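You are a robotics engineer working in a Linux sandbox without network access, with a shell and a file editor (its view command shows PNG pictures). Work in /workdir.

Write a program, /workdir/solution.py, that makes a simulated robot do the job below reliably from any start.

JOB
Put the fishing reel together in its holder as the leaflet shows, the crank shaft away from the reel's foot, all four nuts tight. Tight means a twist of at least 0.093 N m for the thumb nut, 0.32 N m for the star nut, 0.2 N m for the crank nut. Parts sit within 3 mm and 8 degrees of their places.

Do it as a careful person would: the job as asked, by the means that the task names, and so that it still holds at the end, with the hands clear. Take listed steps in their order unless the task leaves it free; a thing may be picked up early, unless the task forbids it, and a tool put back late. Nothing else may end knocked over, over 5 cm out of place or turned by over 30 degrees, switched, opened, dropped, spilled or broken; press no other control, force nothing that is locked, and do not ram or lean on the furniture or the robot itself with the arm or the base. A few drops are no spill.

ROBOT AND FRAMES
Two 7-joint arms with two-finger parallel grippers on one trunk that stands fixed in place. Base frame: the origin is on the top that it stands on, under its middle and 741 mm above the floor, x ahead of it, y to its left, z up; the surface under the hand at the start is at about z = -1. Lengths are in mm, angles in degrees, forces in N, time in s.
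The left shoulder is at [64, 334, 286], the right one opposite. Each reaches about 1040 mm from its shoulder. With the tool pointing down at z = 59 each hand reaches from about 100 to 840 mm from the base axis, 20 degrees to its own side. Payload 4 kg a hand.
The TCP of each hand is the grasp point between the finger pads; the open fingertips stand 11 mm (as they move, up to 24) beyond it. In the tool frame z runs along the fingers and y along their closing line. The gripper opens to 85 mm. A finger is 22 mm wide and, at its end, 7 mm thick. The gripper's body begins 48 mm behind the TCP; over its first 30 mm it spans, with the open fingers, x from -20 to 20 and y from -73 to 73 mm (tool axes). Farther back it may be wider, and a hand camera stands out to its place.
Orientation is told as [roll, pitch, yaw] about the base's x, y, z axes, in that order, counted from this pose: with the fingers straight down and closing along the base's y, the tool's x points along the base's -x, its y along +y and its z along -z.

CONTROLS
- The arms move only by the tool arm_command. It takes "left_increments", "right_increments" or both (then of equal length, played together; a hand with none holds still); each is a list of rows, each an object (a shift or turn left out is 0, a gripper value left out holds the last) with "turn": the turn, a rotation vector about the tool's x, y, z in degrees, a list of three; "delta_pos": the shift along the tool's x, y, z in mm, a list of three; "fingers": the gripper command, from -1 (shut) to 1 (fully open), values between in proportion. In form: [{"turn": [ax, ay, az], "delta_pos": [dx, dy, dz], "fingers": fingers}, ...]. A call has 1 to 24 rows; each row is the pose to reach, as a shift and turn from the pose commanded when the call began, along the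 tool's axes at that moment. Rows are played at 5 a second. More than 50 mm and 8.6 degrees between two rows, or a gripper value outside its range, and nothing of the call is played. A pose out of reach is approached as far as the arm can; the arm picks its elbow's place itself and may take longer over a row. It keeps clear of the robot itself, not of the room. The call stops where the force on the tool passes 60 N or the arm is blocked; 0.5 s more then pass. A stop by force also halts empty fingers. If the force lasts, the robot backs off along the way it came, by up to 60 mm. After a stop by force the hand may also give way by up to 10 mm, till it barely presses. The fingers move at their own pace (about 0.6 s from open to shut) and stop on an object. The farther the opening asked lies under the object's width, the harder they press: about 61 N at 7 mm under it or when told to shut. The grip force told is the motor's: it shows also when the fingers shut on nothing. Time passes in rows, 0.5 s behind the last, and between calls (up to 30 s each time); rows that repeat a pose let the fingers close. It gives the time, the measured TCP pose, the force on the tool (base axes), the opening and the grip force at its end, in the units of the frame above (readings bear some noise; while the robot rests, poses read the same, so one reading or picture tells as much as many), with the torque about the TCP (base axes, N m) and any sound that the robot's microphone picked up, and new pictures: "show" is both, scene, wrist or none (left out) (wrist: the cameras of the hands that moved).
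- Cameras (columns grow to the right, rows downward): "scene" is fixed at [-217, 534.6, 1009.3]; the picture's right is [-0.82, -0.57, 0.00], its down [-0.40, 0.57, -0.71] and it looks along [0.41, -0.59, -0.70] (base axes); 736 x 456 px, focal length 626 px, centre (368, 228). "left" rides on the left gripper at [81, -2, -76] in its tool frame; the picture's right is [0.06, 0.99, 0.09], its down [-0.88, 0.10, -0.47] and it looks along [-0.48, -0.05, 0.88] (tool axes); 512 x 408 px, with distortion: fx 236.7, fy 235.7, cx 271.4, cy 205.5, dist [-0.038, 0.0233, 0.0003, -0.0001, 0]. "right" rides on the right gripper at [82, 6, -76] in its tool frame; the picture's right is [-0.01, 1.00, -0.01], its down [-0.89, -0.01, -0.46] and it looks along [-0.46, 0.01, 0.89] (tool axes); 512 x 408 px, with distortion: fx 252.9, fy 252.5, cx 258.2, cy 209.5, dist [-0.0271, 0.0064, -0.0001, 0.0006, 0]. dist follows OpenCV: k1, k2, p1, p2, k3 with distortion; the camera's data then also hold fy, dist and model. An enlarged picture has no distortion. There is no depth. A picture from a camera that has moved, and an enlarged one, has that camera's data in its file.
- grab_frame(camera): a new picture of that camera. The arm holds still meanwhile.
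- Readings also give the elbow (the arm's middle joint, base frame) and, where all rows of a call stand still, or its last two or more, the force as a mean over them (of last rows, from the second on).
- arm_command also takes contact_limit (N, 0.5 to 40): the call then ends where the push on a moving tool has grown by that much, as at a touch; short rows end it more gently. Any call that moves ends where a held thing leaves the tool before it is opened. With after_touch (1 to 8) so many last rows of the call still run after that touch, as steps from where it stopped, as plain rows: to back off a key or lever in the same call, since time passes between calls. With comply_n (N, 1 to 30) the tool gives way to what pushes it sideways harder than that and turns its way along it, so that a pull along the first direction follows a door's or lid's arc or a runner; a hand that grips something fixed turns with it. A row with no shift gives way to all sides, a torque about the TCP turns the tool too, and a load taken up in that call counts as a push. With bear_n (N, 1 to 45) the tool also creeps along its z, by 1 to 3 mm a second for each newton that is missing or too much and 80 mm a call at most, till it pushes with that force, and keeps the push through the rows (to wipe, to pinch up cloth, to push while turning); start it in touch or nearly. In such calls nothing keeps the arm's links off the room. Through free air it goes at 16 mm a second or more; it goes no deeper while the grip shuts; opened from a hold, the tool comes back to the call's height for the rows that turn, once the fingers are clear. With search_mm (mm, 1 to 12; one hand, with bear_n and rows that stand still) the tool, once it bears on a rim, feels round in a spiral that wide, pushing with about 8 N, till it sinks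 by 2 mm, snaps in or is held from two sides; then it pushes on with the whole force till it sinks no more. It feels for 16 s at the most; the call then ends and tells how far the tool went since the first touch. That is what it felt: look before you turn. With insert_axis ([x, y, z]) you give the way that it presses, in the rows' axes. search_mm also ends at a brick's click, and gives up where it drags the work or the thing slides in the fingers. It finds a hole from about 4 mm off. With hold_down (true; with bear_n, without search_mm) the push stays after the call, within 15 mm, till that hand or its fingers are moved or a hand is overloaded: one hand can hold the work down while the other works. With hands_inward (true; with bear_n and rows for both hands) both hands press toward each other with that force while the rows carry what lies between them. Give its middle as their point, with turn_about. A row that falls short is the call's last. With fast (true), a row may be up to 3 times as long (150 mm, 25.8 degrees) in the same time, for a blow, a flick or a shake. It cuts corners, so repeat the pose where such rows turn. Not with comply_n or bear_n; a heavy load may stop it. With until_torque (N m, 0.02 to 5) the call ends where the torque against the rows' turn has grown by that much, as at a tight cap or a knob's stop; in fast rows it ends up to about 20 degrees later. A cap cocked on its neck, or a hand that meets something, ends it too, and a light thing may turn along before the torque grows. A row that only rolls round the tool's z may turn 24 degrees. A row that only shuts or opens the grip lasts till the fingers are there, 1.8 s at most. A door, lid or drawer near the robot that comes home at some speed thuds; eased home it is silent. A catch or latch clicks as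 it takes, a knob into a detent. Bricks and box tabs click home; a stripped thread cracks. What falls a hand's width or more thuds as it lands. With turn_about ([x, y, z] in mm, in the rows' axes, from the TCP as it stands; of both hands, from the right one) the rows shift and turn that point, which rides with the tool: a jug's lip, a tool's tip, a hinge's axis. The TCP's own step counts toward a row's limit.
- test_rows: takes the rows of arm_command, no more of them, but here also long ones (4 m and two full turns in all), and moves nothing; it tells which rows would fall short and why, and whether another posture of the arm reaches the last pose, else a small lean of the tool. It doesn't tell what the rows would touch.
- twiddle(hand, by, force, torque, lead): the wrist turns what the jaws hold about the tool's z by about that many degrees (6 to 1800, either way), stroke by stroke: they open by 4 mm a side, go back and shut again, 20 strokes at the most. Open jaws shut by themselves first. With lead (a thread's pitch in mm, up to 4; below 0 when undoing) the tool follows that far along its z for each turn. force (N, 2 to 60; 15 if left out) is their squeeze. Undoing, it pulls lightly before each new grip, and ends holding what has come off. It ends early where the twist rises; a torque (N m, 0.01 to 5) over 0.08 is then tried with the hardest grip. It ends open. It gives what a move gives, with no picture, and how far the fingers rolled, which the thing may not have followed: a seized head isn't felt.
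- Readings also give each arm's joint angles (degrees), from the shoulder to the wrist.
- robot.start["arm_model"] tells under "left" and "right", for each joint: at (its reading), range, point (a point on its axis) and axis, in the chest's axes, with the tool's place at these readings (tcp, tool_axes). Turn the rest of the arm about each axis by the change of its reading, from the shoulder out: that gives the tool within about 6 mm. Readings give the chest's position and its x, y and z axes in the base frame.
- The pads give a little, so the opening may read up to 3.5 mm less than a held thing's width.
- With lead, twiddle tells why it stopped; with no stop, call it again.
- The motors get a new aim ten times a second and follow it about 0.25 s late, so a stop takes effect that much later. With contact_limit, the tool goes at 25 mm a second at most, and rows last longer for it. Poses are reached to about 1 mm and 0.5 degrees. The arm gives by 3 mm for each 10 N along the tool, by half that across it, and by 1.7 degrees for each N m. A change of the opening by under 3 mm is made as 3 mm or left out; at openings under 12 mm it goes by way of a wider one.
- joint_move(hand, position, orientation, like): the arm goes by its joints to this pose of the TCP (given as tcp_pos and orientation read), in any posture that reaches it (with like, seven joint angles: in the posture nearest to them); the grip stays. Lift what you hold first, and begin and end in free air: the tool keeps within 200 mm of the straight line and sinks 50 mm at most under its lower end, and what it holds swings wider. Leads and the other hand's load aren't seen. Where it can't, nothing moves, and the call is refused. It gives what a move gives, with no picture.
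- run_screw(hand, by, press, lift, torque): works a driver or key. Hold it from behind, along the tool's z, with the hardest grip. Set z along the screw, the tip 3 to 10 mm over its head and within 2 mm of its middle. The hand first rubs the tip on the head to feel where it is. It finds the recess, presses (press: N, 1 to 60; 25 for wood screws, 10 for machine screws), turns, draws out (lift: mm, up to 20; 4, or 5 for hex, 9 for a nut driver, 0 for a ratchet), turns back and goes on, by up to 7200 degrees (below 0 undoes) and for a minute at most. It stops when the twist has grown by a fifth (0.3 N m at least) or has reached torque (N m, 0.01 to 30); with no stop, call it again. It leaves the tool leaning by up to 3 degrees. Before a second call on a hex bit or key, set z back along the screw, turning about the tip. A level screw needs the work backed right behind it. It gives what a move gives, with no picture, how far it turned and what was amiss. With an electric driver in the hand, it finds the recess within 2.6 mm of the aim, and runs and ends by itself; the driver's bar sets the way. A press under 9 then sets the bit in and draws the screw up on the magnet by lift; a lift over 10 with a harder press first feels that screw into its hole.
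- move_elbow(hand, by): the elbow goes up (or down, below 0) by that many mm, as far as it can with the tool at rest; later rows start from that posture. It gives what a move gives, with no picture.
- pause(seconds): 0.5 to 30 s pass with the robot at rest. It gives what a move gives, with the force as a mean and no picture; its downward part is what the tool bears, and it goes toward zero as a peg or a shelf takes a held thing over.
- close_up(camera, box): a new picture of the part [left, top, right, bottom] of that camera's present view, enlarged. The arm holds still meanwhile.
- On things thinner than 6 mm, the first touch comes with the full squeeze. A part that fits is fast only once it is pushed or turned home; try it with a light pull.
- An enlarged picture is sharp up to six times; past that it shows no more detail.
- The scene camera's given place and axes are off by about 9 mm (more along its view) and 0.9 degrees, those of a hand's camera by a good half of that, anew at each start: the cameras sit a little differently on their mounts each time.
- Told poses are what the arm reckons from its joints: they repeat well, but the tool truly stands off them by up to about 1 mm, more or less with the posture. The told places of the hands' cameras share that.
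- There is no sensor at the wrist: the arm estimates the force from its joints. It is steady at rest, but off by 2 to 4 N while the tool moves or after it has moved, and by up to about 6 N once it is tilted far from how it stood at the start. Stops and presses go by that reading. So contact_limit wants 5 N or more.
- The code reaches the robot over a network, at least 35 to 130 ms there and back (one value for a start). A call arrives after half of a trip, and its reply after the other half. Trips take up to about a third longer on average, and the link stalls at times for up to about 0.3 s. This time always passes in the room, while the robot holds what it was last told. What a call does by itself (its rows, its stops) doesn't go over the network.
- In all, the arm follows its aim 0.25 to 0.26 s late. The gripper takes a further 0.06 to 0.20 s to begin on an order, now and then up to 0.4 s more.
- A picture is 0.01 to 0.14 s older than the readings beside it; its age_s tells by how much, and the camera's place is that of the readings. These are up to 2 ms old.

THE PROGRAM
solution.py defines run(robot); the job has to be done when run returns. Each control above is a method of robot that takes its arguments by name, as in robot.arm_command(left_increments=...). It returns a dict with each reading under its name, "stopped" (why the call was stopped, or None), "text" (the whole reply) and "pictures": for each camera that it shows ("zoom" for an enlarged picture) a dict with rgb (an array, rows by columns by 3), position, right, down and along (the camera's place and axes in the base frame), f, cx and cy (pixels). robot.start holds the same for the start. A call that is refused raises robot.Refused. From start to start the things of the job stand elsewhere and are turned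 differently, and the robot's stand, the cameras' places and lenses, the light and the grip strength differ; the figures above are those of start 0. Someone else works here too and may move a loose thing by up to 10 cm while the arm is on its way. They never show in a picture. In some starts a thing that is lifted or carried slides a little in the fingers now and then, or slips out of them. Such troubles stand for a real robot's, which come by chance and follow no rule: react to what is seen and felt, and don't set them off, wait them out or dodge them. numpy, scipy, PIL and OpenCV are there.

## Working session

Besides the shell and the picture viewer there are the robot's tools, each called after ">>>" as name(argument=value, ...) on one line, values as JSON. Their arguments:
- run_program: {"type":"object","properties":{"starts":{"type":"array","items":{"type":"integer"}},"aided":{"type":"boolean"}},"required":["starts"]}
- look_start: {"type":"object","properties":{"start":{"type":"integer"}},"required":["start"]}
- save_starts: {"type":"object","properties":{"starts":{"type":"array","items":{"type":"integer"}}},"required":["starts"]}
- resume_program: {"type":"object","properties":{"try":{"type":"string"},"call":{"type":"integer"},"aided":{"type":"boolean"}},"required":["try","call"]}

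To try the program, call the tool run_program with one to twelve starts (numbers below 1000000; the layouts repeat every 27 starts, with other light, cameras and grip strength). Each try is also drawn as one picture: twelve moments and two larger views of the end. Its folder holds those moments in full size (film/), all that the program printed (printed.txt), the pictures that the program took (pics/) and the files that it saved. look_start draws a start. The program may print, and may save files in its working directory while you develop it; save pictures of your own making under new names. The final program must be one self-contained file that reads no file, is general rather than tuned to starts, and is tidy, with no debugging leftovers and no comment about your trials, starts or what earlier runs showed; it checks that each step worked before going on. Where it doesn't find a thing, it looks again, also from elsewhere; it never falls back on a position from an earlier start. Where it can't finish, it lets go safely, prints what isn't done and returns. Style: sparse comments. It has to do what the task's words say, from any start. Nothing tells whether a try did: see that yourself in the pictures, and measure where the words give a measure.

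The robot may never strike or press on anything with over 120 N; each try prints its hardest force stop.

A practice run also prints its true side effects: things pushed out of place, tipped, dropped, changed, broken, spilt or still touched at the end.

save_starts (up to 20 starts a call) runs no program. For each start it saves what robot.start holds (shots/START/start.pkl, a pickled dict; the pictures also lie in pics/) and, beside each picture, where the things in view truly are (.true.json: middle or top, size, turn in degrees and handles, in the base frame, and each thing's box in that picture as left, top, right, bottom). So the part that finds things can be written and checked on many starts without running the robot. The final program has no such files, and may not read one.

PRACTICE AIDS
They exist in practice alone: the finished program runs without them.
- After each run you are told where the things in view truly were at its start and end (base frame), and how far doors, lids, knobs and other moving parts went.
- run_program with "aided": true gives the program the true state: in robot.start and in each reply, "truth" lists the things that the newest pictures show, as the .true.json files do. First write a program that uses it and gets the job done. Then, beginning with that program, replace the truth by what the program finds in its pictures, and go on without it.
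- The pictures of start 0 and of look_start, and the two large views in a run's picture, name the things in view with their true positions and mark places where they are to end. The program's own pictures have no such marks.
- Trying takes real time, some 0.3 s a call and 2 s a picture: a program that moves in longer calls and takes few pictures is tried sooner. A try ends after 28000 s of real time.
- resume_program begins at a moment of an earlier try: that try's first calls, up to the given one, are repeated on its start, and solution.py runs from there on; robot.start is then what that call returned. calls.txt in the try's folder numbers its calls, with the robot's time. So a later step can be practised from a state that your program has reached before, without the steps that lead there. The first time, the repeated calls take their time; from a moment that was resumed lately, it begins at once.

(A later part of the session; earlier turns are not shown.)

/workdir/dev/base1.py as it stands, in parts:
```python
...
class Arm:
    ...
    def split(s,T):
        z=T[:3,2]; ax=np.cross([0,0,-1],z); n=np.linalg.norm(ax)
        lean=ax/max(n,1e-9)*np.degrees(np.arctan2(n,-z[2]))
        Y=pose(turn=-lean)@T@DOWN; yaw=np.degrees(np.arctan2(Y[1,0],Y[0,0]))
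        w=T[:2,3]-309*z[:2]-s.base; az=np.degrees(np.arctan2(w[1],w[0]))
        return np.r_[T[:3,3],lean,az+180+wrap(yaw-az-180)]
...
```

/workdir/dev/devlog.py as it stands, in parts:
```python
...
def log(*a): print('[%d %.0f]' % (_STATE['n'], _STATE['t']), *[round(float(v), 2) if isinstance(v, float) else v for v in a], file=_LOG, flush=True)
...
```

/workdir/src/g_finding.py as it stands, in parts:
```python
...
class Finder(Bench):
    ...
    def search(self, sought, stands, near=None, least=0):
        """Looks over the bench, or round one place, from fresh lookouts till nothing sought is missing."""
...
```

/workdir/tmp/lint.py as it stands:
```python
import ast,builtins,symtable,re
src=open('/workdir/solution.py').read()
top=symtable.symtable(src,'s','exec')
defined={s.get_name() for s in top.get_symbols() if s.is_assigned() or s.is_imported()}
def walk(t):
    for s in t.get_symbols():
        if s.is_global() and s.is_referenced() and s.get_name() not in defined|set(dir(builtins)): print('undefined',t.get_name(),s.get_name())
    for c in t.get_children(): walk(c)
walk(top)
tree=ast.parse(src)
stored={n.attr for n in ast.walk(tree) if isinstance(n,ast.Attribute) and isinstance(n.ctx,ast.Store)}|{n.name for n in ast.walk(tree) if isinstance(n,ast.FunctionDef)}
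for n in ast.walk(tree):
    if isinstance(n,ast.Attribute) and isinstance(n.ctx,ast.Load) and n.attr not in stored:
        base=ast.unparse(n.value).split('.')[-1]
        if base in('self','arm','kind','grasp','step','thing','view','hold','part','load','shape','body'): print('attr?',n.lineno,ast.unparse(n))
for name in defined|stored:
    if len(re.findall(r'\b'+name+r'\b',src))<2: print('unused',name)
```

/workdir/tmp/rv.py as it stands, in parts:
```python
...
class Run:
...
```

```bash
cd /workdir && cat src/i_handling.py src/j_assembly.py
```

```text
from h_grasps import *  #DEV


# ---------------------------------------------------------------- taking and putting down

class Handler(Planner):
    def approach(self, grasp):
        """Goes over the part and looks at it and its neighbours; None if it is not quite where it was."""
        arm, thing = grasp.arm, grasp.thing
        self.send(arm, grasp.poses(thing.T)[2], max(grasp.opening, 45))
        seen, view = self.examine(arm, thing.kind, thing.T, 14, [thing])
        moved = norm(change(grasp.poses(thing.T)[0], grasp.poses(seen.T)[0]))
        log('  hover', seen.score, change(thing.T, seen.T)); snap('hover' + thing.kind.name, view, [(seen.shape, seen.T)])  #LOG
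        if seen.score < LIKELY:
            self.loose.remove(thing)
            self.find(thing.kind, thing.middle)
            return None
        thing.T, thing.score = seen.T, max(seen.score, thing.score)
        others = [t for t in self.loose if t is not thing]
        for other, gap in zip(others, gaps(arm.balls(grasp.poses(thing.T)[:1], grasp.opening), others)):
            if gap < 12:
                again, _ = self.examine(arm, other.kind, other.T, 8, [other])
                other.T = again.T if again.score > SURE else other.T
        return view if moved < 12 and self.rate(grasp) < grasp.cost + 2 else None

    def pinpoint(self, thing, views):
        """The part's pose from close views and from what it rests on."""
        kind = thing.kind
        lean = 0.3 if kind.rests_at(slant(thing.T)) else 4
        T = refine(views, [kind.shape], thing.T, (2, 2, 1.5, lean, lean, 4), (3, 1.5, 0.7), kind.middle)
        skin = apply(T, kind.shape.skin)
        gap = (skin[:, 2] - self.ground(skin, [thing])).min()
        log('  gap', gap)  #LOG
        T = up(-0.7 * gap * (abs(gap) < 3)) @ T
        return refine(views, [kind.shape], T, (2, 2, 0.02, lean, lean, 4), (1.5, 0.7, 0.5), kind.middle)

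    def pick(self, grasp, first_view):
        arm, thing, kind = grasp.arm, grasp.thing, grasp.thing.kind
        if not arm.line(grasp.poses(thing.T)[1], width=grasp.opening, rest=True, contact_limit=12):
            raise Trouble("the hand did not get to the " + kind.name)
        view = self.look(arm, thing.middle, kind.extent + 5, [thing])
        T = self.pinpoint(thing, [first_view, view])
        log('  over', likeness(view, kind.shape, T), change(thing.T, T), 'z', T[2, 3] - self.table, truly(kind, T)); snap('over' + kind.name, view, [(kind.shape, T)])  #LOG
        if likeness(view, kind.shape, T) < FAINT:
            raise Trouble("the %s has moved" % kind.name)
        thing.T = T
        at, over, _ = grasp.poses(T)
        arm.line(over @ up(3), 4, rest=True)
        if arm.feel(at, 3):
            if (inv(at) @ arm.T)[2, 3] < -2.5:
                raise Trouble("the fingers met something beside the " + kind.name)
            arm.rise(1)
        arm.grip(0)
        arm.grip(0)
        if not -4 < arm.width - grasp.hold.width < 3.5:
            raise Trouble("the fingers missed the " + kind.name)
        self.loose.remove(thing)
        arm.load, arm.load_seen, arm.grasp = Thing(kind, inv(arm.T) @ T), None, grasp
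        self.measure_load(arm)

    def measure_load(self, arm):
        """Follows the part in the fingers by how its picture has changed since it was taken."""
        kind, pinched = arm.load.kind, arm.grasp.hold.middle
        if not arm.holds():
            raise Trouble("the %s slipped out" % kind.name)
        view = self.look(arm, apply(arm.T, arm.load.middle), kind.extent + 7)

        def moved(H, x):
            return nudge(H @ pinched, np.array(x)) @ inv(pinched)

        def fitted(H, spread, reaches):
            H = moved(H, fit([(view, kind.shape)], lambda x: [view.tool @ moved(H, x)], spread, reaches)[0])
            return Thing(kind, H, likeness(view, kind.shape, view.tool @ H))

        free, last = (1.5, 0.4, 2, 0.7, 2, 2), arm.load_seen
        if not last:
            before = arm.load.T  #LOG
            arm.load = fitted(arm.load.T, (0.4, 1, 0.1, 1, 0.5, 3), (2, 1, 0.5))
            arm.load_seen = fitted(arm.load.T, free, (1, 0.5, 0.5))
            log('  gripped', arm.width, arm.load.score, change(before @ pinched, arm.load.T @ pinched), 'bias', change(arm.load.T @ pinched, arm.load_seen.T @ pinched), 'at', (arm.load.T @ pinched)[:3, 3]); snap('grip' + kind.name, view, [(kind.shape, view.tool @ arm.load.T)])  #LOG
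            return
        seen, usual = fitted(last.T, free, (1, 0.5)), arm.load.score
        if seen.score < 0.8 * usual:
            tries = [fitted(moved(last.T, (x, 0, z, 0, turn, 0)), (2, 0.4, 3, 1, 6, 4), (3, 2, 1, 0.5))
                     for x, z, turn in product((-3, 0, 3), (-3, 0, 3, 7), (-10, 0, 10))]
            seen = max([seen] + [t for t in tries if t.score > seen.score + 0.1], key=scoring)
        log('  in hand', arm.width, seen.score, change(last.T @ pinched, seen.T @ pinched), truly(kind, view.tool @ arm.load.T))  #LOG
        if seen.score < 0.7 * usual or norm(change(last.T @ pinched, seen.T @ pinched)) > 1.5: log('  SLID', kind.name, seen.score, usual, change(last.T @ pinched, seen.T @ pinched)); snap('slid' + kind.name, view, [(kind.shape, view.tool @ seen.T)])  #LOG
        if seen.score > 0.6 * usual and norm(change(last.T @ pinched, seen.T @ pinched) * [2, 2, 2, 1, 1, 1]) > 1.2:
            arm.load.T, arm.load_seen = seen.T @ inv(last.T) @ arm.load.T, seen

    def withdraw(self, arm):
        """Lifts the hand, and what it holds, straight up out of the reel."""
        local = apply(inv(self.frame), arm.balls([arm.aim], arm.width, arm.load)[:, :3])
        depth = self.reel_top + 10 - local[norm(local[:, :2], axis=1) < 62, 2].min(initial=np.inf)
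        if depth > 2 and not arm.rise(depth):
            raise Trouble("the hand is caught in the reel")

    def release(self, arm, opening):
        arm.load = None
        arm.grip(opening)

    def set_down(self, arm):
        grasp, kind = arm.grasp, arm.load.kind
        _, place = self.resting_place(grasp, arm.load.T, self.open_spots(kind.extent if grasp.later else kind.radius))
        if place is None:
            raise Trouble("no room to put down the " + kind.name)
        self.send(arm, up(25) @ place @ inv(arm.load.T))
        self.measure_load(arm)
        T = place @ inv(arm.load.T)
        if not arm.feel(up(5) @ T, 4):
            arm.feel(up(-8) @ T, 1)
        log('  set down', six(inv(place) @ arm.T @ arm.load.T), place[:3, 3], grasp.later)  #LOG
        thing = Thing(kind, pose((arm.T @ arm.load.T - place)[:3, 3] * FLAT) @ place, SURE + 0.01)
        self.release(arm, grasp.hold.width + 20)
        arm.rise(45)
        if kind.rests_at(grasp.later) and kind is not SPOOL:
            self.loose.append(thing)
        else:
            self.find(kind, thing.middle)

    def fetch(self, step):
        """Takes a part for this step in a grasp that serves for fitting it."""
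        for _ in range(10):
            if not self.find(step.kind):
                raise Trouble("no %s was found" % step.kind.name)
            grasp = self.plan(step)
            arm, thing = grasp.arm, grasp.thing
            log(' plan', arm.name, thing.kind.name, thing.middle, 'slant', slant(thing.T), 'spin', grasp.spin, 'tilt', grasp.tilt, 'later', grasp.later, 'open', grasp.opening, 'cost', grasp.cost, 'relay' if grasp.seat is None else '')  #LOG
            try:
                view = self.approach(grasp)
                if not view:
                    continue
                self.pick(grasp, view)
            except Trouble as trouble:
                print("Trying anew: %s." % trouble)
                log('  TROUBLE', trouble)  #LOG
                at, _, back = grasp.poses(thing.T)
                self.failed.append((arm, at))
                if norm(change(arm.T, at)[:3]) < 100:
                    self.release(arm, grasp.opening)
                    arm.line(back, rest=True)
                self.review(thing.middle)
                continue
            if not arm.rise(22):
                raise Trouble("the %s did not come up" % thing.kind.name)
            if grasp.seat is not None:
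                return arm
            self.set_down(arm)
        raise Trouble("the %s could not be picked up" % step.kind.name)

    def recover(self, arm):
        """Puts down what the hand still holds, or looks for what it has lost."""
        if not arm.load:
            return
        kind = arm.load.kind
        try:
            arm.grip(0)
            if arm.holds():
                self.withdraw(arm)
                return self.set_down(arm)
        except Trouble as trouble:
            print("Letting go: %s." % trouble)
            log('  TROUBLE in recovery', trouble)  #LOG
            if arm.holds():
                arm.feel(up(self.table - arm.aim[2, 3]) @ arm.aim, 4)
        last = apply(arm.T, arm.load.middle)
        self.release(arm, arm.grasp.hold.width + 8)
        self.withdraw(arm)
        self.find(kind, last)
from i_handling import *  #DEV


# ---------------------------------------------------------------- putting the reel together

class Step:
    """A part goes on at height entry and comes to rest at seat. A nut is then screwed
    down by six turns of its pitch, and tightened to twist (N m)."""

    def __init__(self, kind, at, entry, seat, yaw=0, pitch=0, twist=0):
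        self.kind, self.at, self.entry, self.seat, self.yaw = kind, at, entry, seat, yaw
        self.pitch, self.twist = pitch, twist
        self.home, self.width = seat - 6 * pitch, kind.holds[0].width
        self.opening = 56 if kind is STAR_NUT else self.width + 9


STEPS = [
    Step(PILLAR, ROD_A, 96, 20), Step(PILLAR, ROD_B, 96, 20), Step(PILLAR, PIN, 34, 20),
    Step(SPOOL, (0, 0), 18, 7.8),
    Step(PLATE, (0, 0), 96, 60.4),
    Step(SMALL_GEAR, (0, 0), 78, 66, yaw=15), Step(LARGE_GEAR, SHAFT, 124, 66, yaw=90),
    Step(COLLAR, SHAFT, 124, 74.8),
    Step(COVER, (0, 0), 96, 65.7),
    Step(THUMB_NUT, ROD_A, 96, 88, pitch=0.8, twist=0.3), Step(THUMB_NUT, ROD_B, 96, 88, pitch=0.8, twist=0.3),
    Step(STAR_NUT, SHAFT, 124, 101.5, pitch=1.25, twist=0.8),
    Step(CRANK, SHAFT, 124, 106),
    Step(CRANK_NUT, SHAFT, 124, 121.5, pitch=1.25, twist=0.5),
]
OFFSETS = [0 * Z, 0 * Z, *1.1 * heading(np.array([0, 180, 90, 270])), *2 * heading(np.arange(0, 360, 60))]


def room(arm):
    """How far the wrist can still turn clockwise."""
    return arm.coordinates(arm.aim)[6] + STROKE


class Fitter(Handler):
    def measure_reel(self, arm):
        """Follows the reel, which has some play in its holder."""
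        view = self.look(arm, apply(self.frame, 0.5 * self.reel_top * Z), 72, self.reel)
        view.screens += [Body(arm.load.shape, view.tool @ arm.load.T)] if arm.load else []
        parts = [part for part in self.reel if part.kind in (FRAME, PLATE, COVER)]
        pairs = [(view.behind([Body(p.shape, self.frame @ p.T) for p in self.reel if p is not part]), part.shape)
                 for part in parts]
        results = []
        for yaw in (0, 4, -4, 8, -8):
            results.append(fit(pairs, lambda x: [nudge(self.frame, x) @ part.T for part in parts],
                               (1, 1, 0.3, 0.05, 0.05, 2), (2.5, 1.2, 0.7), (0, 0, 0, 0, 0, yaw)))
            if results[-1][1] > 0.6:
                break
        x, quality = max(results, key=lambda result: result[1])
        log('  reel', x, quality, truly(FRAME, nudge(self.frame, x)))  #LOG
        if quality < 0.4: snap('reel', view, [(p.shape, nudge(self.frame, x) @ p.T) for p in parts])  #LOG
        if quality > 0.3:
            self.frame = nudge(self.frame, x)

    def axis(self, step):
        """Where the step's rod or shaft stands, in the frame's axes."""
        plates = [part.T for part in self.reel if part.kind is PLATE and (step.at == SHAFT or step.kind is SMALL_GEAR)]
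        return apply(plates[0] if plates else np.eye(4), (*step.at, 0)) * FLAT

    def insert(self, arm, step, seat):
        """Lowers the part onto its seat, feeling round for the way in if it meets a rim."""
        def held(height, offset=0 * Z):
            return pose(offset) @ self.frame @ up(height + arm.sag) @ seat @ inv(arm.load.T)

        self.send(arm, held(self.reel_top + 14))
        for attempt, offset in enumerate(OFFSETS):
            for height in (step.entry + 8, step.entry + 3):
                self.measure_load(arm)
                self.measure_reel(arm)
                if not arm.line(held(height, offset), 6, rest=True):
                    raise Trouble("the %s did not get over its place" % step.kind.name)
            log('  aimed', six(inv(self.frame @ seat) @ arm.T @ arm.load.T))  #LOG
            legs = [(step.entry - 5, 1), (step.seat + 4, 3)] if step.entry > step.seat + 12 else []
            for height, pace in legs + [(step.seat - 6, 1)]:
                if arm.feel(held(height, offset), pace):
                    break
            self.measure_load(arm)
            proud = (inv(self.frame) @ arm.T @ arm.load.T)[2, 3] - step.seat - arm.sag
            log('  down', proud, 'sag', arm.sag, six(inv(self.frame @ seat) @ arm.T @ arm.load.T), arm.force)  #LOG
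            if -4.5 < proud < min(3.5, 0.65 * (step.entry - step.seat) + 0.15 * attempt):
                arm.sag += 0.4 * np.clip(proud, -2, 2)
                return
            log('  RETRY', proud)  #LOG
            arm.line(held(step.entry + 8, offset), 5, rest=True)
        raise Trouble("the %s did not go on" % step.kind.name)

    def start_thread(self, arm):
        """Turns the nut about its own axis, with a light push, so that its thread takes."""
        pivot, before = pose(apply(arm.aim, arm.load.middle)), room(arm)
        arm.play([up(-min(angle / 40, 1.5)) @ pivot @ rz(-angle) @ inv(pivot) @ arm.aim
                  for angle in np.arange(8, before, 8)], until_torque=0.4)
        log('   started', before - room(arm), arm.twist, arm.force, (inv(self.frame) @ arm.T @ arm.load.T)[:3, 3])  #LOG
        return before - room(arm)

    def regrip(self, arm, step, width):
        """Opens, turns the wrist back and takes the nut again. Gives the twist that is read without a load."""
        self.release(arm, step.opening)
        idle = arm.twist
        arm.roll(-60 * ((2 * STROKE + 10 - room(arm)) // 60))
        place = self.working_pose(step, 0, step.home + arm.sag)[:3, 3]
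        place += self.frame[:3, :3] @ (self.axis(step) - (*step.at, 0))
        arm.line(tool(place, bearing(-arm.aim[:, 0])), 4, rest=True)
        idle = (idle + arm.twist) / 2
        arm.grip(width)
        return idle

    def run_down(self, arm, step, turned):
        while turned < 1980:
            self.regrip(arm, step, step.width - 3)
            before = room(arm)
            arrived = arm.roll(min(before, 2000 - turned), until_torque=0.3)
            turned += max(before - room(arm), 20)
            log('   stroke', turned, arrived, arm.twist, arm.width, arm.force, arm.joints[2])  #LOG
            if not arrived and arm.twist > 0.25:
                return

    def tighten(self, arm, step):
        """Turns the nut on in small steps with the hardest grip; True once it is tight."""
        idle, felt = [self.regrip(arm, step, 0)], []
        while len(felt) < 100 and arm.width > step.width - 3.5:
            lack = step.twist - np.mean(felt[-3:] or 0)
            pads_slip = len(felt) > 25 and np.mean(felt[-12:]) > 0.55 * step.twist
            if lack < 0 and len(felt) >= 3 or pads_slip:
                return True
            if room(arm) < 5:
                idle.append(self.regrip(arm, step, 0))
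            turn = np.clip(20 * min(lack, step.twist - np.mean(felt[-1:] or 0)) / step.twist, 2, 14)
            arm.play(2 * [arm.aim @ rz(turn)])
            felt.append(arm.twist - np.mean(idle))
            log('   turn', turn, felt[-1], np.mean(idle), arm.force, arm.width)  #LOG
        return False

    def return_to(self, step, nut):
        """Brings a hand down round a nut that sits on its thread, and gives that arm."""
        yaws = bearing(nut.T[:, 0]) + np.array(step.kind.holds[0].spins)
        _, arm, yaw = min(((self.mounting_cost(arm, step, yaw), arm, yaw) for arm in self.arms for yaw in yaws), key=first)
        self.send(arm, self.working_pose(step, yaw, self.reel_top + 25), step.opening)
        self.measure_reel(arm)
        arm.line(self.working_pose(step, yaw, self.reel_top + 18), rest=True)
        if arm.feel(self.working_pose(step, yaw, step.seat), 3):
            arm.rise(30)
            raise Trouble("the fingers did not get round the " + step.kind.name)
        return arm

    def inspect(self, arm, step, seat):
        """Lets go of the part and gives it as it is seen in its place, in the frame's axes, or else None."""
        kind = step.kind
        self.release(arm, step.opening)
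        arm.rise(max(self.reel_top, step.seat + kind.height) + 16 + tip(arm.width) - (inv(self.frame) @ arm.aim)[2, 3])
        arm.grip(60)
        for turn in (0, 70, 70):
            if turn:
                c = arm.coordinates(arm.aim)
                self.travel(arm, arm.placed([*c[:6], wrap(c[6] + turn, 240)]))
            self.measure_reel(arm)
            view = self.look(arm, apply(self.frame @ up(step.home) @ seat, kind.middle), kind.extent + 9)
            for T in (up(height) @ seat for height in np.arange(step.home, step.seat + 2, 2.5)):
                seen = locate(view, kind, self.frame @ T, 1.5)
                part = Thing(kind, inv(self.frame) @ seen.T, likeness(view, kind.shape, seen.T))
                twisted = kind.period >= 180 and abs(wrap(bearing(part.T[:, 0]), kind.period)) > 6
                log('  seen', part.score, change(T, part.T), truly(kind, seen.T)); snap('seen' + kind.name, view, [(kind.shape, seen.T)])  #LOG
                if part.score > LIKELY and norm(change(T, part.T)[:3]) < 2.5 and not twisted:
                    return part
        log('  UNSEEN')  #LOG
        return None

    def secure(self, arm, step, seat):
        """Screws the part down if it is a nut. Gives the part as it is then seen, and whether it was felt to sit."""
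        part, felt = None, arm.holds()
        try:
            if felt and step.twist:
                self.run_down(arm, step, self.start_thread(arm))
                felt = self.tighten(arm, step)
            part = self.inspect(arm, step, seat)
            for _ in range(2):
                if part and step.twist and not felt:
                    arm = self.return_to(step, part)
                    self.run_down(arm, step, 0)
                    felt = self.tighten(arm, step)
                    part = self.inspect(arm, step, seat)
        except Trouble as trouble:
            print("While checking the %s: %s." % (step.kind.name, trouble))
            log('  TROUBLE in secure', trouble)  #LOG
        return part, felt

    def mount(self, step):
        arm, kind = self.fetch(step), step.kind
        seat = pose(self.axis(step)) @ arm.grasp.seat
        try:
            self.insert(arm, step, seat)
        except Trouble:
            arm.grip(0)
            if arm.holds() or norm((arm.T @ arm.load.T - self.frame @ seat)[:2, 3]) > 8:
                raise
            log('  TROUBLE: slipped over its place')  #LOG
        part, felt = self.secure(arm, step, seat)
        self.reel.append(part or Thing(kind, up(step.home) @ seat))
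        if not part:
            self.find(kind, self.frame[:3, 3])
            if not felt or self.missing(kind) <= 0:
                self.reel.pop()
                raise Trouble("the %s is not in its place" % kind.name)
        elif step.twist and not felt:
            print("The %s did not come tight." % kind.name)
        self.wanted.remove(kind)

    def assemble(self, todo):
        attempts = 0
        while todo:
            log('STEP', len(STEPS) - len(todo), todo[0].kind.name); checkpoint(self, todo)  #LOG
            try:
                self.mount(todo[0])
                del todo[0]
                attempts = 0
            except Trouble as trouble:
                log('  TROUBLE', trouble)  #LOG
                for arm in self.arms:
                    self.recover(arm)
                attempts += 1
                if attempts == 5:
                    raise
                print("Trying anew: %s." % trouble)

    def stand_back(self):
        for arm in sorted(self.arms, key=lambda arm: arm.T[2, 3]):
            try:
                self.withdraw(arm)
                self.park(arm, self.other(arm).aim)
            except Trouble as trouble:
                print("Not folded up: %s." % trouble)


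def run(robot):
    robot = Counted(robot)  #LOG
    todo = list(STEPS)
    fitter = Fitter(robot, [BLOCK] + [step.kind for step in STEPS])
    try:
        fitter.survey()
        fitter.assemble(todo)
    except Trouble as trouble:
        print("Stopped: %s. Not fitted: %s." % (trouble, ", ".join(step.kind.name for step in todo)))
    if fitter.reel:
        fitter.stand_back()
    finish()  #LOG
```

```bash
cd /workdir && python3 build.py && python3 tmp/lint.py | grep -v "undefined top"; cat dev/x3.py; cat dev/devlog.py; cat tmp/dr.py; cat tmp/lg.py; cat tmp/rv.py; cat tmp/off.py
```

```text
2113 lines
unused __getattr__

class Dropper(Fitter):
    target = None
    def plan(self, step):
        things = self.known(step.kind); keep = [(t, t.score) for t in things]
        if self.target is not None and len(things) > 1:
            for t in things:
                if any(norm(t.middle - p) < 15 for p in self.target): t.score = 0.01
        try: return Fitter.plan(self, step)
        finally:
            for t, s in keep: t.score = s

def drop(b, arm, rng, lean):
    kind = arm.load.kind; spots = b.open_spots(60)
    for i in range(200):
        spot = spots[int(rng.integers(min(len(spots), 20)))][1]
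        T = tool(spot + rng.uniform(115, 150) * Z, rng.uniform(0, 360), rng.choice([-1, 1]) * rng.uniform(*lean))
        if b.awkwardness(arm, [T, up(30) @ T], OPEN, b.obstacles()) < 1.2: break
    way = heading(rng.uniform(0, 360)) * 15
    b.send(arm, T)
    b.target = [t.middle for t in b.known(kind)]
    arm.load = None
    arm.play([pose(way * k / 3) @ T for k in (1, 2, 3, 3)], OPEN)
    b.robot.pause(seconds=1)
    r = b.robot.grab_frame(camera=arm.name)
    log('DROPPED', kind.name, [(t['centre'], t['tilt']) for t in _STATE['truth'] if t['name'] == _NAMES.get(kind.name, kind.name)], spot)
    b.find(kind, spot)

def run(robot):
    robot = Counted(robot)
    b = Dropper(robot, [BLOCK] + [s.kind for s in STEPS])
    b.survey()
    rng = np.random.default_rng(int(abs(b.frame[0, 3] * 1000)))
    order = KINDS_TO_DROP(); order = [order[i] for i in rng.permutation(len(order))]
    if norm(b.frame[:2, 3] - (240, -263)) < 10: order = [SMALL_GEAR] + [k for k in order if k is not SMALL_GEAR]
    for kind in order:
        step = [s for s in STEPS if s.kind is kind][0]; b.target = None
        for k in range(3):
            if _STATE['t'] > LIMIT: break
            try:
                checkpoint(b, STEPS); t0 = _STATE['t']
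                arm = b.fetch(step); b.measure_load(arm)
                log('RESULT ok', kind.name, k, round(_STATE['t'] - t0), 's', truly(kind, arm.T @ arm.load.T))
                if k == 2: b.set_down(arm)
                else: drop(b, arm, rng, (20, 56))
            except Trouble as e:
                log('RESULT TROUBLE', kind.name, k, e)
                try:
                    for arm in b.arms: b.recover(arm)
                except Trouble as e: log('TROUBLE in recover', e)
                if 'cannot' in str(e) or 'found' in str(e) or 'picked' in str(e): break
    finish()
LIMIT = 2300
def KINDS_TO_DROP(): return [SPOOL, THUMB_NUT, CRANK_NUT, COLLAR, SMALL_GEAR, CRANK, STAR_NUT, PLATE, LARGE_GEAR, COVER]
import pickle, time, os
np.set_printoptions(precision=2, suppress=True, linewidth=200)
_LOG = open('log.txt', 'w'); _STATE = {'t': 0, 'n': 0}
def log(*a): print('[%d %.0f]' % (_STATE['n'], _STATE['t']), *[round(float(v), 2) if isinstance(v, float) else v for v in a], file=_LOG, flush=True)
def six(T): return np.r_[T[:3, 3], turn_of(T)]
def note_reply(arm, reply):
    _STATE['t'] = reply['t']
    extra = [l for l in reply['text'].split('\n') if not l.startswith(('t:', 'left_', 'right_', 'chest', 'left joints', 'right joints'))]
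    _STATE[arm.name] = arm
    if extra or reply['stopped']: log('    >', ' | '.join(extra).replace('the force on the tool changed by as much as was asked; the commanded pose now lies on the row\'s line, as far along as the tool got', 'TOUCH')[:300])
class Counted:
    def __init__(s, r): s.r = r; s.start = r.start; s.Refused = r.Refused; watch(r.start, True)
    def __getattr__(s, k):
        def f(**a):
            r = getattr(s.r, k)(**a); _STATE['n'] += 1
            if r.get('truth'): watch(r)
            return r
        return f
def snap(tag, view, items):
    k = 1.5
    im = cv2.resize((255 * (view.rgb / 255.) ** .8).astype('u1'), None, fx=k, fy=k, interpolation=cv2.INTER_CUBIC)
    for (shape, T), col in zip(items, [(255, 0, 0), (0, 255, 0), (255, 0, 255), (0, 255, 255)] * 9):
        for u, v in visible_edges(view, shape, T, 7)[1]:
            cv2.circle(im, (int(((u + .5) * k - .5) * 16), int(((v + .5) * k - .5) * 16)), 16, col, -1, cv2.LINE_AA, 4)
    os.makedirs('snaps', exist_ok=True)
    cv2.imwrite('snaps/%04d_%s.jpg' % (_STATE['n'], tag.replace(' ', '_')), im[::-1, ::-1, ::-1])

def plain(o):
    if isinstance(o, View): return dict(_='view', rgb=o.rgb, f=o.f, centre=o.centre, told=o.told, T=o.T, cast=o.grey, tool=getattr(o, 'tool', None), screens=plain(o.screens))
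    if isinstance(o, Thing): return dict(_='thing', name=o.kind.name, T=o.T)
    if isinstance(o, Body): return dict(_='body', T=o.T, shape={k: v for k, v in vars(o.shape).items() if k in ('tubes', 'blocks', 'corners')})
    if isinstance(o, dict): return {k: plain(v) for k, v in o.items()}
    if isinstance(o, (list, tuple)): return [plain(v) for v in o]
    return o
KEEP = False
def keep(tag, o):
    if KEEP: pickle.dump((tag, plain(o)), open('kept.pkl', 'ab'))

def checkpoint(b, todo):
    pickle.dump(plain(dict(frame=b.frame, table=b.table, holder=b.holder, leaflet=b.leaflet, reel=b.reel, loose=b.loose, scores=[t.score for t in b.loose], cartons=b.cartons, left=len(todo),
        arms=[dict(correction=a.correction, grey=a.grey, mount=a.mount, shoulder=a.shoulder, T=a.T, lens={k: a.lens[k] for k in ('f', 'cx', 'cy')}) for a in b.arms])), open('state_%d.pkl' % _STATE['n'], 'wb'))

_SEEN = []
_NAMES = {'pillar': 'spacer pillar', 'spool': 'line spool', 'crank': 'double crank', 'block': 'spool block'}
def watch(r, quiet=False):
    truth = r.get('truth') or []
    _STATE['truth'] = truth = truth['things'] if isinstance(truth, dict) else truth
    hands = [a.T[:3, 3] for a in (_STATE.get('left'), _STATE.get('right')) if a is not None and getattr(a, 'load', None)]
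    for t in truth:
        if 'centre' not in t: continue
        c = np.array(t['centre'])
        if not any(n == t['name'] and norm(c - p) < 4 for n, p in _SEEN) and not any(norm(c - h) < 45 for h in hands):
            if not quiet: log('      TRUE', t['name'], c, 'yaw', t.get('yaw'), 'tilt', t.get('tilt'), 'was', [p.tolist() for n, p in _SEEN if n == t['name'] and norm(c - p) < 110][-2:])
            _SEEN.append((t['name'], c))
def truly(kind, T):
    m = apply(T, kind.middle + (np.array([0, 5, 0]) if kind is FRAME else 0))
    c = [t for t in _STATE.get('truth', []) if t['name'] == _NAMES.get(kind.name, kind.name)]
    if not c: return ''
    t = min(c, key=lambda t: norm(t['centre'] - m))
    return '| true %s yaw %.0f tilt %s' % ((t['centre'] - m).round(1), wrap(t['yaw'] - bearing(T[:, 0]), kind.period or 1e-3), t['tilt'])

def finish():
    import resource
    log('END', time.process_time(), 'rss', resource.getrusage(resource.RUSAGE_SELF).ru_maxrss // 1024)
"""dr.py runs... : results of the drop experiment, by kind"""
import sys,re,ast
import numpy as np
R={}
for d in sys.argv[1:]:
    tilt=None; relays=0; tr=0
    for l in open(d+'/log.txt'):
        n=l[1:].split()[0] if l.startswith('[') else 0
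        if 'DROPPED' in l:
            c=ast.literal_eval(l[l.index('[',3):l.rindex('[')].strip()); spot=np.array(l[l.rindex('[')+1:l.rindex(']')].split(),float)
            c=min(c,key=lambda c:np.linalg.norm(c[0]-spot)) if c else None
            tilt='%s/%dmm'%(c[1],np.linalg.norm(c[0]-spot)) if c else '?'; relays=tr=0
        elif 'relay' in l: relays+=1
        elif '  TROUBLE' in l: tr+=1
        elif 'RESULT' in l:
            m=re.search(r'RESULT (\w+) ([a-z ]+) (\d) (.*)',l)
            if tilt or m[1]!='ok':
                t=re.search(r'tilt (\d+)',m[4])
                R.setdefault(m[2],[]).append('%s@%s %s r%d%s %s'%(d.split('start')[1],n,tilt,relays,' T%d'%tr if tr else '',m[4].split()[0]+'s>'+(t[1] if t else '?') if m[1]=='ok' else 'FAIL '+m[4][-28:]))
            tilt=None if m[1]=='ok' or 'found' in l or 'cannot' in l else 'slip'
for k,v in R.items(): print(k.upper(),' | '.join(v))
"""lg.py run a b [regex]: log lines of calls a..b, short"""
import sys,re,os
d,a,b=sys.argv[1],int(sys.argv[2]),int(sys.argv[3]); pat=sys.argv[4] if len(sys.argv)>4 else 'plan|TROUBLE|DROPPED|RESULT|set down| over|  > (?!.*TOUCH)'
W=int(os.environ.get('W',150)); n=0
for l in open('/workdir/runs/'+d+'/log.txt'):
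    if l.startswith('[') and a<=int(l[1:].split()[0])<=b and re.search(pat,l):
        l=re.sub(r'(-?\d+\.\d\d)\d+',r'\1',l); l=re.sub(r'(-?[1-9]\d+)\.\d*',r'\1',l); l=re.sub(r'\.0?(?=[ \],])','',l); l=re.sub(r'\s+',' ',l).replace('[ ','[').replace(' ]',']')
        print(l.replace('out of reach, approached as far as the arm can','SHORT').replace(' (1 is at the shoulder)','').replace('; the commanded pose is now the measured one','')[:W]); n+=1
        if n>=int(os.environ.get('N',30)): print('...'); break
from off import *
import re,json,glob
from PIL import Image
np.set_printoptions(precision=2,suppress=True,linewidth=200)
class Run:
    def __init__(s,d):
        s.d=d='/workdir/runs/'+d; s.states=sorted(glob.glob(d+'/state_*.pkl'),key=lambda f:int(f.split('_')[-1][:-4])); s.b=offline(s.states[0])
        s.calls={int(l.split()[0]):l for l in open(d+'/calls.txt') if 'close_up' in l}
        s.files=dict(zip(s.calls,sorted(glob.glob(d+'/pics/*_zoom.png'),key=lambda f:int(f.split('/')[-1].split('_')[0]))))
        s.lines=open(d+'/log.txt').read().split('\n')
    def at(s,n): return offline([f for f in s.states if int(f.split('_')[-1][:-4])<=n][-1])
    def view(s,n,arm):
        arm=s.b.arms[arm=='right']; f=s.files[n]; j=json.load(open(f[:-3]+'json')); j['rgb']=np.array(Image.open(f).convert('RGB'))
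        v=View(j,arm.correction,arm.grey); v.tool=v.told@inv(arm.mount); v.arm=arm; v.n=n; return v
    def picks(s,name=None):
        out=[]; cur=None
        for l in s.lines:
            if not l.startswith('['): continue
            n=int(l[1:].split()[0]); w=l.split()
            m=re.search(r' plan (\w+) ([a-z ]+) \[([^\]]*)\] slant (\S+) spin (\S+) tilt (\S+) later (\S+) open (\S+)',l)
            if m:
                cur=dict(kind=KINDS[m[2]],arm=m[1],middle=np.array(m[3].split(),float),slant=float(m[4]),tilt=float(m[6]),opening=float(m[8]),hand=[],seen=[],reel=[],run=s)
                if name in (None,m[2]): out.append(cur)
                else: cur=None
            elif cur and len(w)>2:
                if w[2] in('hover','over','gripped'): cur[w[2]]=s.view(n,cur['arm'])
                elif w[2]=='in': cur['hand'].append(s.view(n,cur['arm']))
                elif w[2] in('seen','reel'): cur[w[2]].append(s.view(n,cur['arm']))
        return out
from ld import *
import builtins,time
builtins.log=lambda *a: print(*[round(float(v), 2) if isinstance(v, float) else v for v in a]); builtins.six=lambda T: np.r_[T[:3,3],turn_of(T)]
builtins.note_reply=builtins.snap=builtins.keep=lambda *a,**k: None
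from j_assembly import *
def offline(fn):
    s=rich(pickle.load(open(fn,'rb')))
    b=Fitter.__new__(Fitter); b.arms=[]
    for name,d in zip(('left','right'),s['arms']):
        a=Arm.__new__(Arm); vars(a).update(d); a.name=name; a.side=1 if name=='left' else -1; a.aim=a.T; a.load=a.load_seen=None; a.width=85; a.sag=0
        a.lens['rgb']=np.zeros((408,512,3),'u1'); a.joints=a.posture(a.T)
        w=a.wrist(a.T); l=np.radians(a.joints[1]); a.elbow=a.shoulder+UPPER_ARM*(np.sin(l)*unit(w*FLAT)+np.cos(l)*Z)
        b.arms.append(a)
    for k in 'frame table holder leaflet reel loose cartons'.split(): setattr(b,k,s[k])
    for t,q in zip(b.loose,s['scores']): t.score=q
    b.trunk=[Body(MAST,np.eye(4))]+[Body(COLUMN,pose(a.shoulder)) for a in b.arms]
    b.cruise=80; b.failed=[]; b.margin=MARGIN; b.stands=[]; b.overviews=[]
    b.todo=STEPS[len(STEPS)-s['left']:]; b.wanted=[BLOCK]+[t.kind for t in b.todo]
    return b
```

```bash
cd /workdir && python3 tmp/dr.py runs/025_start* | cut -c1-150 | head -90
```

```text
LARGE GEAR 10@244 None r0 FAIL t arm was held up on its way | 10@274 slip r0 FAIL e large gear did not come up | 10@307 slip r0 24s>0 | 15@861 slip r1
CRANK 10@375 0/81mm r1 FAIL the crank did not come up | 10@435 slip r2 68s>0 | 10@437 None r2 FAIL t arm was held up on its way | 15@467 0/81mm r0 29s
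SPOOL 10@476 slip r2 33s>0 | 10@623 90/88mm r3 178s>0 | 10@756 90/40mm r3 163s>0 | 13@972 90/121mm r1 91s>0 | 13@1020 90/115mm r1 FAIL t arm was held 
BRIDGE PLATE 10@847 0/81mm r0 28s>0 | 10@889 0/52mm r0 38s>0 | 13@281 0/44mm r0 48s>0 | 13@366 0/41mm r1 102s>0 | 6@301 0/48mm r0 24s>0 | 6@341 0/48mm
CRANK NUT 10@915 None r0 FAIL t arm was held up on its way | 10@1056 slip r3 152s>0 | 10@1058 None r3 FAIL t arm was held up on its way | 10@1243 slip
STAR NUT 10@1294 slip r13 77s>0 | 10@1336 0/30mm r0 22s>0 | 10@1379 0/32mm r1 FAIL t arm was held up on its way | 13@570 0/31mm r0 32s>0 | 13@617 0/9m
DRAG COLLAR 10@1411 slip r1 23s>0 | 10@1518 0/701mm r1 117s>0 | 10@1580 0/201mm r1 57s>0 | 13@685 slip r1 69s>0 | 13@794 110/124mm r1 104s>0 | 13@843 
THUMB NUT 13@444 0/100mm r0 46s>0 | 13@497 180/53mm r0 46s>180 | 15@1678 90/99mm r1 66s>0 | 34@1268 0/97mm r1 81s>180 | 34@1360 180/32mm r1 86s>180 | 
GEAR COVER 13@1363 0/50mm r1 T1 141s>0 | 13@1419 0/46mm r0 37s>0 | 15@1221 slip r10 17s>0 | 15@1282 0/36mm r1 57s>0 | 15@1318 0/21mm r0 21s>0 | 25@139
SMALL GEAR 13@2159 90/175mm r10 FAIL  gear could not be picked up | 15@365 0/19mm r0 22s>0 | 15@405 0/26mm r0 22s>0 | 25@798 180/42mm r1 104s>180 | 25
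```

```bash
cd /workdir && cat > tmp/nd.py <<'E'
import sys,re,glob
for d in sys.argv[1:]:
    g=None; out=[]; picks=0; carry=0; tg=None
    for l in open(d+'/log.txt'):
        if not l.startswith('['): continue
        n,t=map(int,l[1:l.index(']')].split())
        m=re.search(r' plan (\w+) ([a-z ]+) \[.* tilt (\S+)',l)
        if m: kind=m[2]; tilt=float(m[3])
        if ' gripped' in l: tg=t; ng=n; picks+=1
        if 'left the tool' in l: out.append('%s(t%.0f) @%d +%ds/%dc'%(kind,tilt,t,t-tg,n-ng))
    print(d[5:],picks,'picks',t,'s:',' | '.join(out))
E
python3 tmp/nd.py runs/02[0235]_start*
```

```text
Traceback (most recent call last):
  File "/workdir/tmp/nd.py", line 10, in <module>
    if 'left the tool' in l: out.append('%s(t%.0f) @%d +%ds/%dc'%(kind,tilt,t,t-tg,n-ng))
                                                                  ^^^^
NameError: name 'kind' is not defined
```

```bash
cd /workdir && python3 tmp/nd.py runs/02[235]_start*
```

```text
022_start1 17 picks 1565 s: 
022_start14 16 picks 1800 s: 
022_start3 14 picks 1611 s: 
022_start4 21 picks 1838 s: pillar(t0) @505 +5s/4c | star nut(t0) @1394 +2s/1c
022_start5 20 picks 2041 s: 
022_start7 15 picks 1097 s: 
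023_start0 17 picks 1789 s: 
023_start15 0 picks 114 s: 
023_start19 17 picks 1648 s: 
023_start2 16 picks 1947 s: 
023_start23 18 picks 1659 s: 
023_start24 16 picks 1724 s: 
023_start25 0 picks 105 s: 
023_start7 18 picks 1663 s: spool(t0) @563 +5s/3c | spool(t0) @1226 +145s/135c
025_start10 32 picks 2333 s: large gear(t0) @285 +3s/3c | large gear(t0) @315 +1s/1c | crank(t-33) @448 +1s/1c | crank(t0) @531 +4s/4c | crank nut(t0) @1210 +6s/5c | crank nut(t0) @1401 +4s/4c | star nut(t-22) @1896 +8s/4c
025_start13 28 picks 2599 s: star nut(t0) @805 +3s/3c | spool(t45) @1327 +7s/4c
025_start15 39 picks 2389 s: 
025_start25 25 picks 2517 s: gear cover(t-12) @1704 +8s/3c | drag collar(t0) @1863 +13s/6c
025_start34 44 picks 2363 s: 
025_start6 35 picks 2372 s: spool(t-45) @658 +6s/4c | drag collar(t0) @1571 +6s/5c | crank nut(t0) @2104 +7s/4c
025_start7 46 picks 2343 s: small gear(t-22) @320 +14s/8c | gear cover(t-12) @1553 +2s/1c | gear cover(t-12) @1620 +5s/3c | gear cover(t-12) @1938 +3s/2c
025_start8 31 picks 2605 s: star nut(t180) @653 +6s/3c | gear cover(t0) @1036 +7s/5c
```

```bash
cd /workdir && cat tmp/sh.py; ls runs/025_start13/snaps | grep -i thumb; grep -h " over .*tilt" runs/025_start*/log.txt | wc -l; for d in runs/025_start*; do grep " over .*tilt 1[6-8][0-9]" $d/log.txt | while read l; do n=$(echo $l | sed 's/\[\([0-9]*\) .*/\1/'); ls $d/snaps/$(printf %04d $n)_over*; done; done
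```

```text
"""sh.py out cols width files... : contact sheet with names"""
import sys,cv2,numpy as np
out,cols,w=sys.argv[1],int(sys.argv[2]),int(sys.argv[3]); ims=[]
for f in sys.argv[4:]:
    im=cv2.imread(f); im=cv2.resize(im,(w,int(w*.8)),interpolation=cv2.INTER_AREA); p=f.split('/')
    cv2.putText(im,(p[-3].split('start')[-1]+':' if len(p)>2 else '')+p[-1][:-4],(3,13),0,.45,(0,255,255),1); ims.append(im)
while len(ims)%cols: ims.append(ims[0]*0)
cv2.imwrite(out,np.vstack([np.hstack(ims[i:i+cols]) for i in range(0,len(ims),cols)]))
0381_hoverthumb_nut.jpg
0383_overthumb_nut.jpg
0388_gripthumb_nut.jpg
0435_hoverthumb_nut.jpg
0437_overthumb_nut.jpg
0442_gripthumb_nut.jpg
0488_hoverthumb_nut.jpg
0490_overthumb_nut.jpg
0495_gripthumb_nut.jpg
283
runs/025_start13/snaps/0490_overthumb_nut.jpg
runs/025_start13/snaps/1205_overcrank_nut.jpg
runs/025_start15/snaps/0614_overstar_nut.jpg
runs/025_start15/snaps/0635_overstar_nut.jpg
runs/025_start15/snaps/0654_overstar_nut.jpg
runs/025_start15/snaps/0673_overstar_nut.jpg
runs/025_start15/snaps/0692_overstar_nut.jpg
runs/025_start15/snaps/0711_overstar_nut.jpg
runs/025_start15/snaps/0730_overstar_nut.jpg
runs/025_start15/snaps/0749_overstar_nut.jpg
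runs/025_start15/snaps/0768_overstar_nut.jpg
runs/025_start15/snaps/0787_overstar_nut.jpg
runs/025_start15/snaps/0910_overlarge_gear.jpg
runs/025_start15/snaps/0946_overlarge_gear.jpg
runs/025_start25/snaps/0750_oversmall_gear.jpg
runs/025_start25/snaps/0791_oversmall_gear.jpg
runs/025_start34/snaps/1261_overthumb_nut.jpg
runs/025_start34/snaps/1314_overthumb_nut.jpg
runs/025_start34/snaps/1353_overthumb_nut.jpg
runs/025_start6/snaps/0807_overstar_nut.jpg
runs/025_start6/snaps/0826_overstar_nut.jpg
runs/025_start6/snaps/0849_overstar_nut.jpg
runs/025_start6/snaps/0872_overstar_nut.jpg
runs/025_start6/snaps/0893_overstar_nut.jpg
runs/025_start6/snaps/0916_overstar_nut.jpg
runs/025_start6/snaps/0939_overstar_nut.jpg
runs/025_start6/snaps/0962_overstar_nut.jpg
runs/025_start6/snaps/0981_overstar_nut.jpg
runs/025_start7/snaps/1576_overthumb_nut.jpg
runs/025_start7/snaps/1615_overthumb_nut.jpg
runs/025_start8/snaps/0315_overstar_nut.jpg
runs/025_start8/snaps/0344_overstar_nut.jpg
runs/025_start8/snaps/0367_overstar_nut.jpg
runs/025_start8/snaps/0390_overstar_nut.jpg
runs/025_start8/snaps/0413_overstar_nut.jpg
runs/025_start8/snaps/0436_overstar_nut.jpg
runs/025_start8/snaps/0547_oversmall_gear.jpg
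runs/025_start8/snaps/0633_oversmall_gear.jpg
runs/025_start8/snaps/1241_overcrank_nut.jpg
```

```bash
cd /workdir/tmp && cat > t52.py <<'E'
from rv import *
items=[('13',383),('13',490),('34',1314),('15',946),('25',791),('8',633),('13',1205),('8',1241)]
ims=[]
for s,n in items:
    r=Run('025_start'+s); im=np.array(Image.open(r.files[n]).convert('RGB')); im=(255*(im/255.)**.7).astype('u1')
    im=cv2.resize(im[::-1,::-1,::-1],(400,320),interpolation=cv2.INTER_CUBIC); cv2.putText(im,'%s@%d'%(s,n),(3,13),0,.45,(0,255,255),1); ims.append(im)
cv2.imwrite('/workdir/tmp/o.png',np.vstack([np.hstack(ims[:4]),np.hstack(ims[4:])]))
E
python3 t52.py
```

```text
(no output)
```

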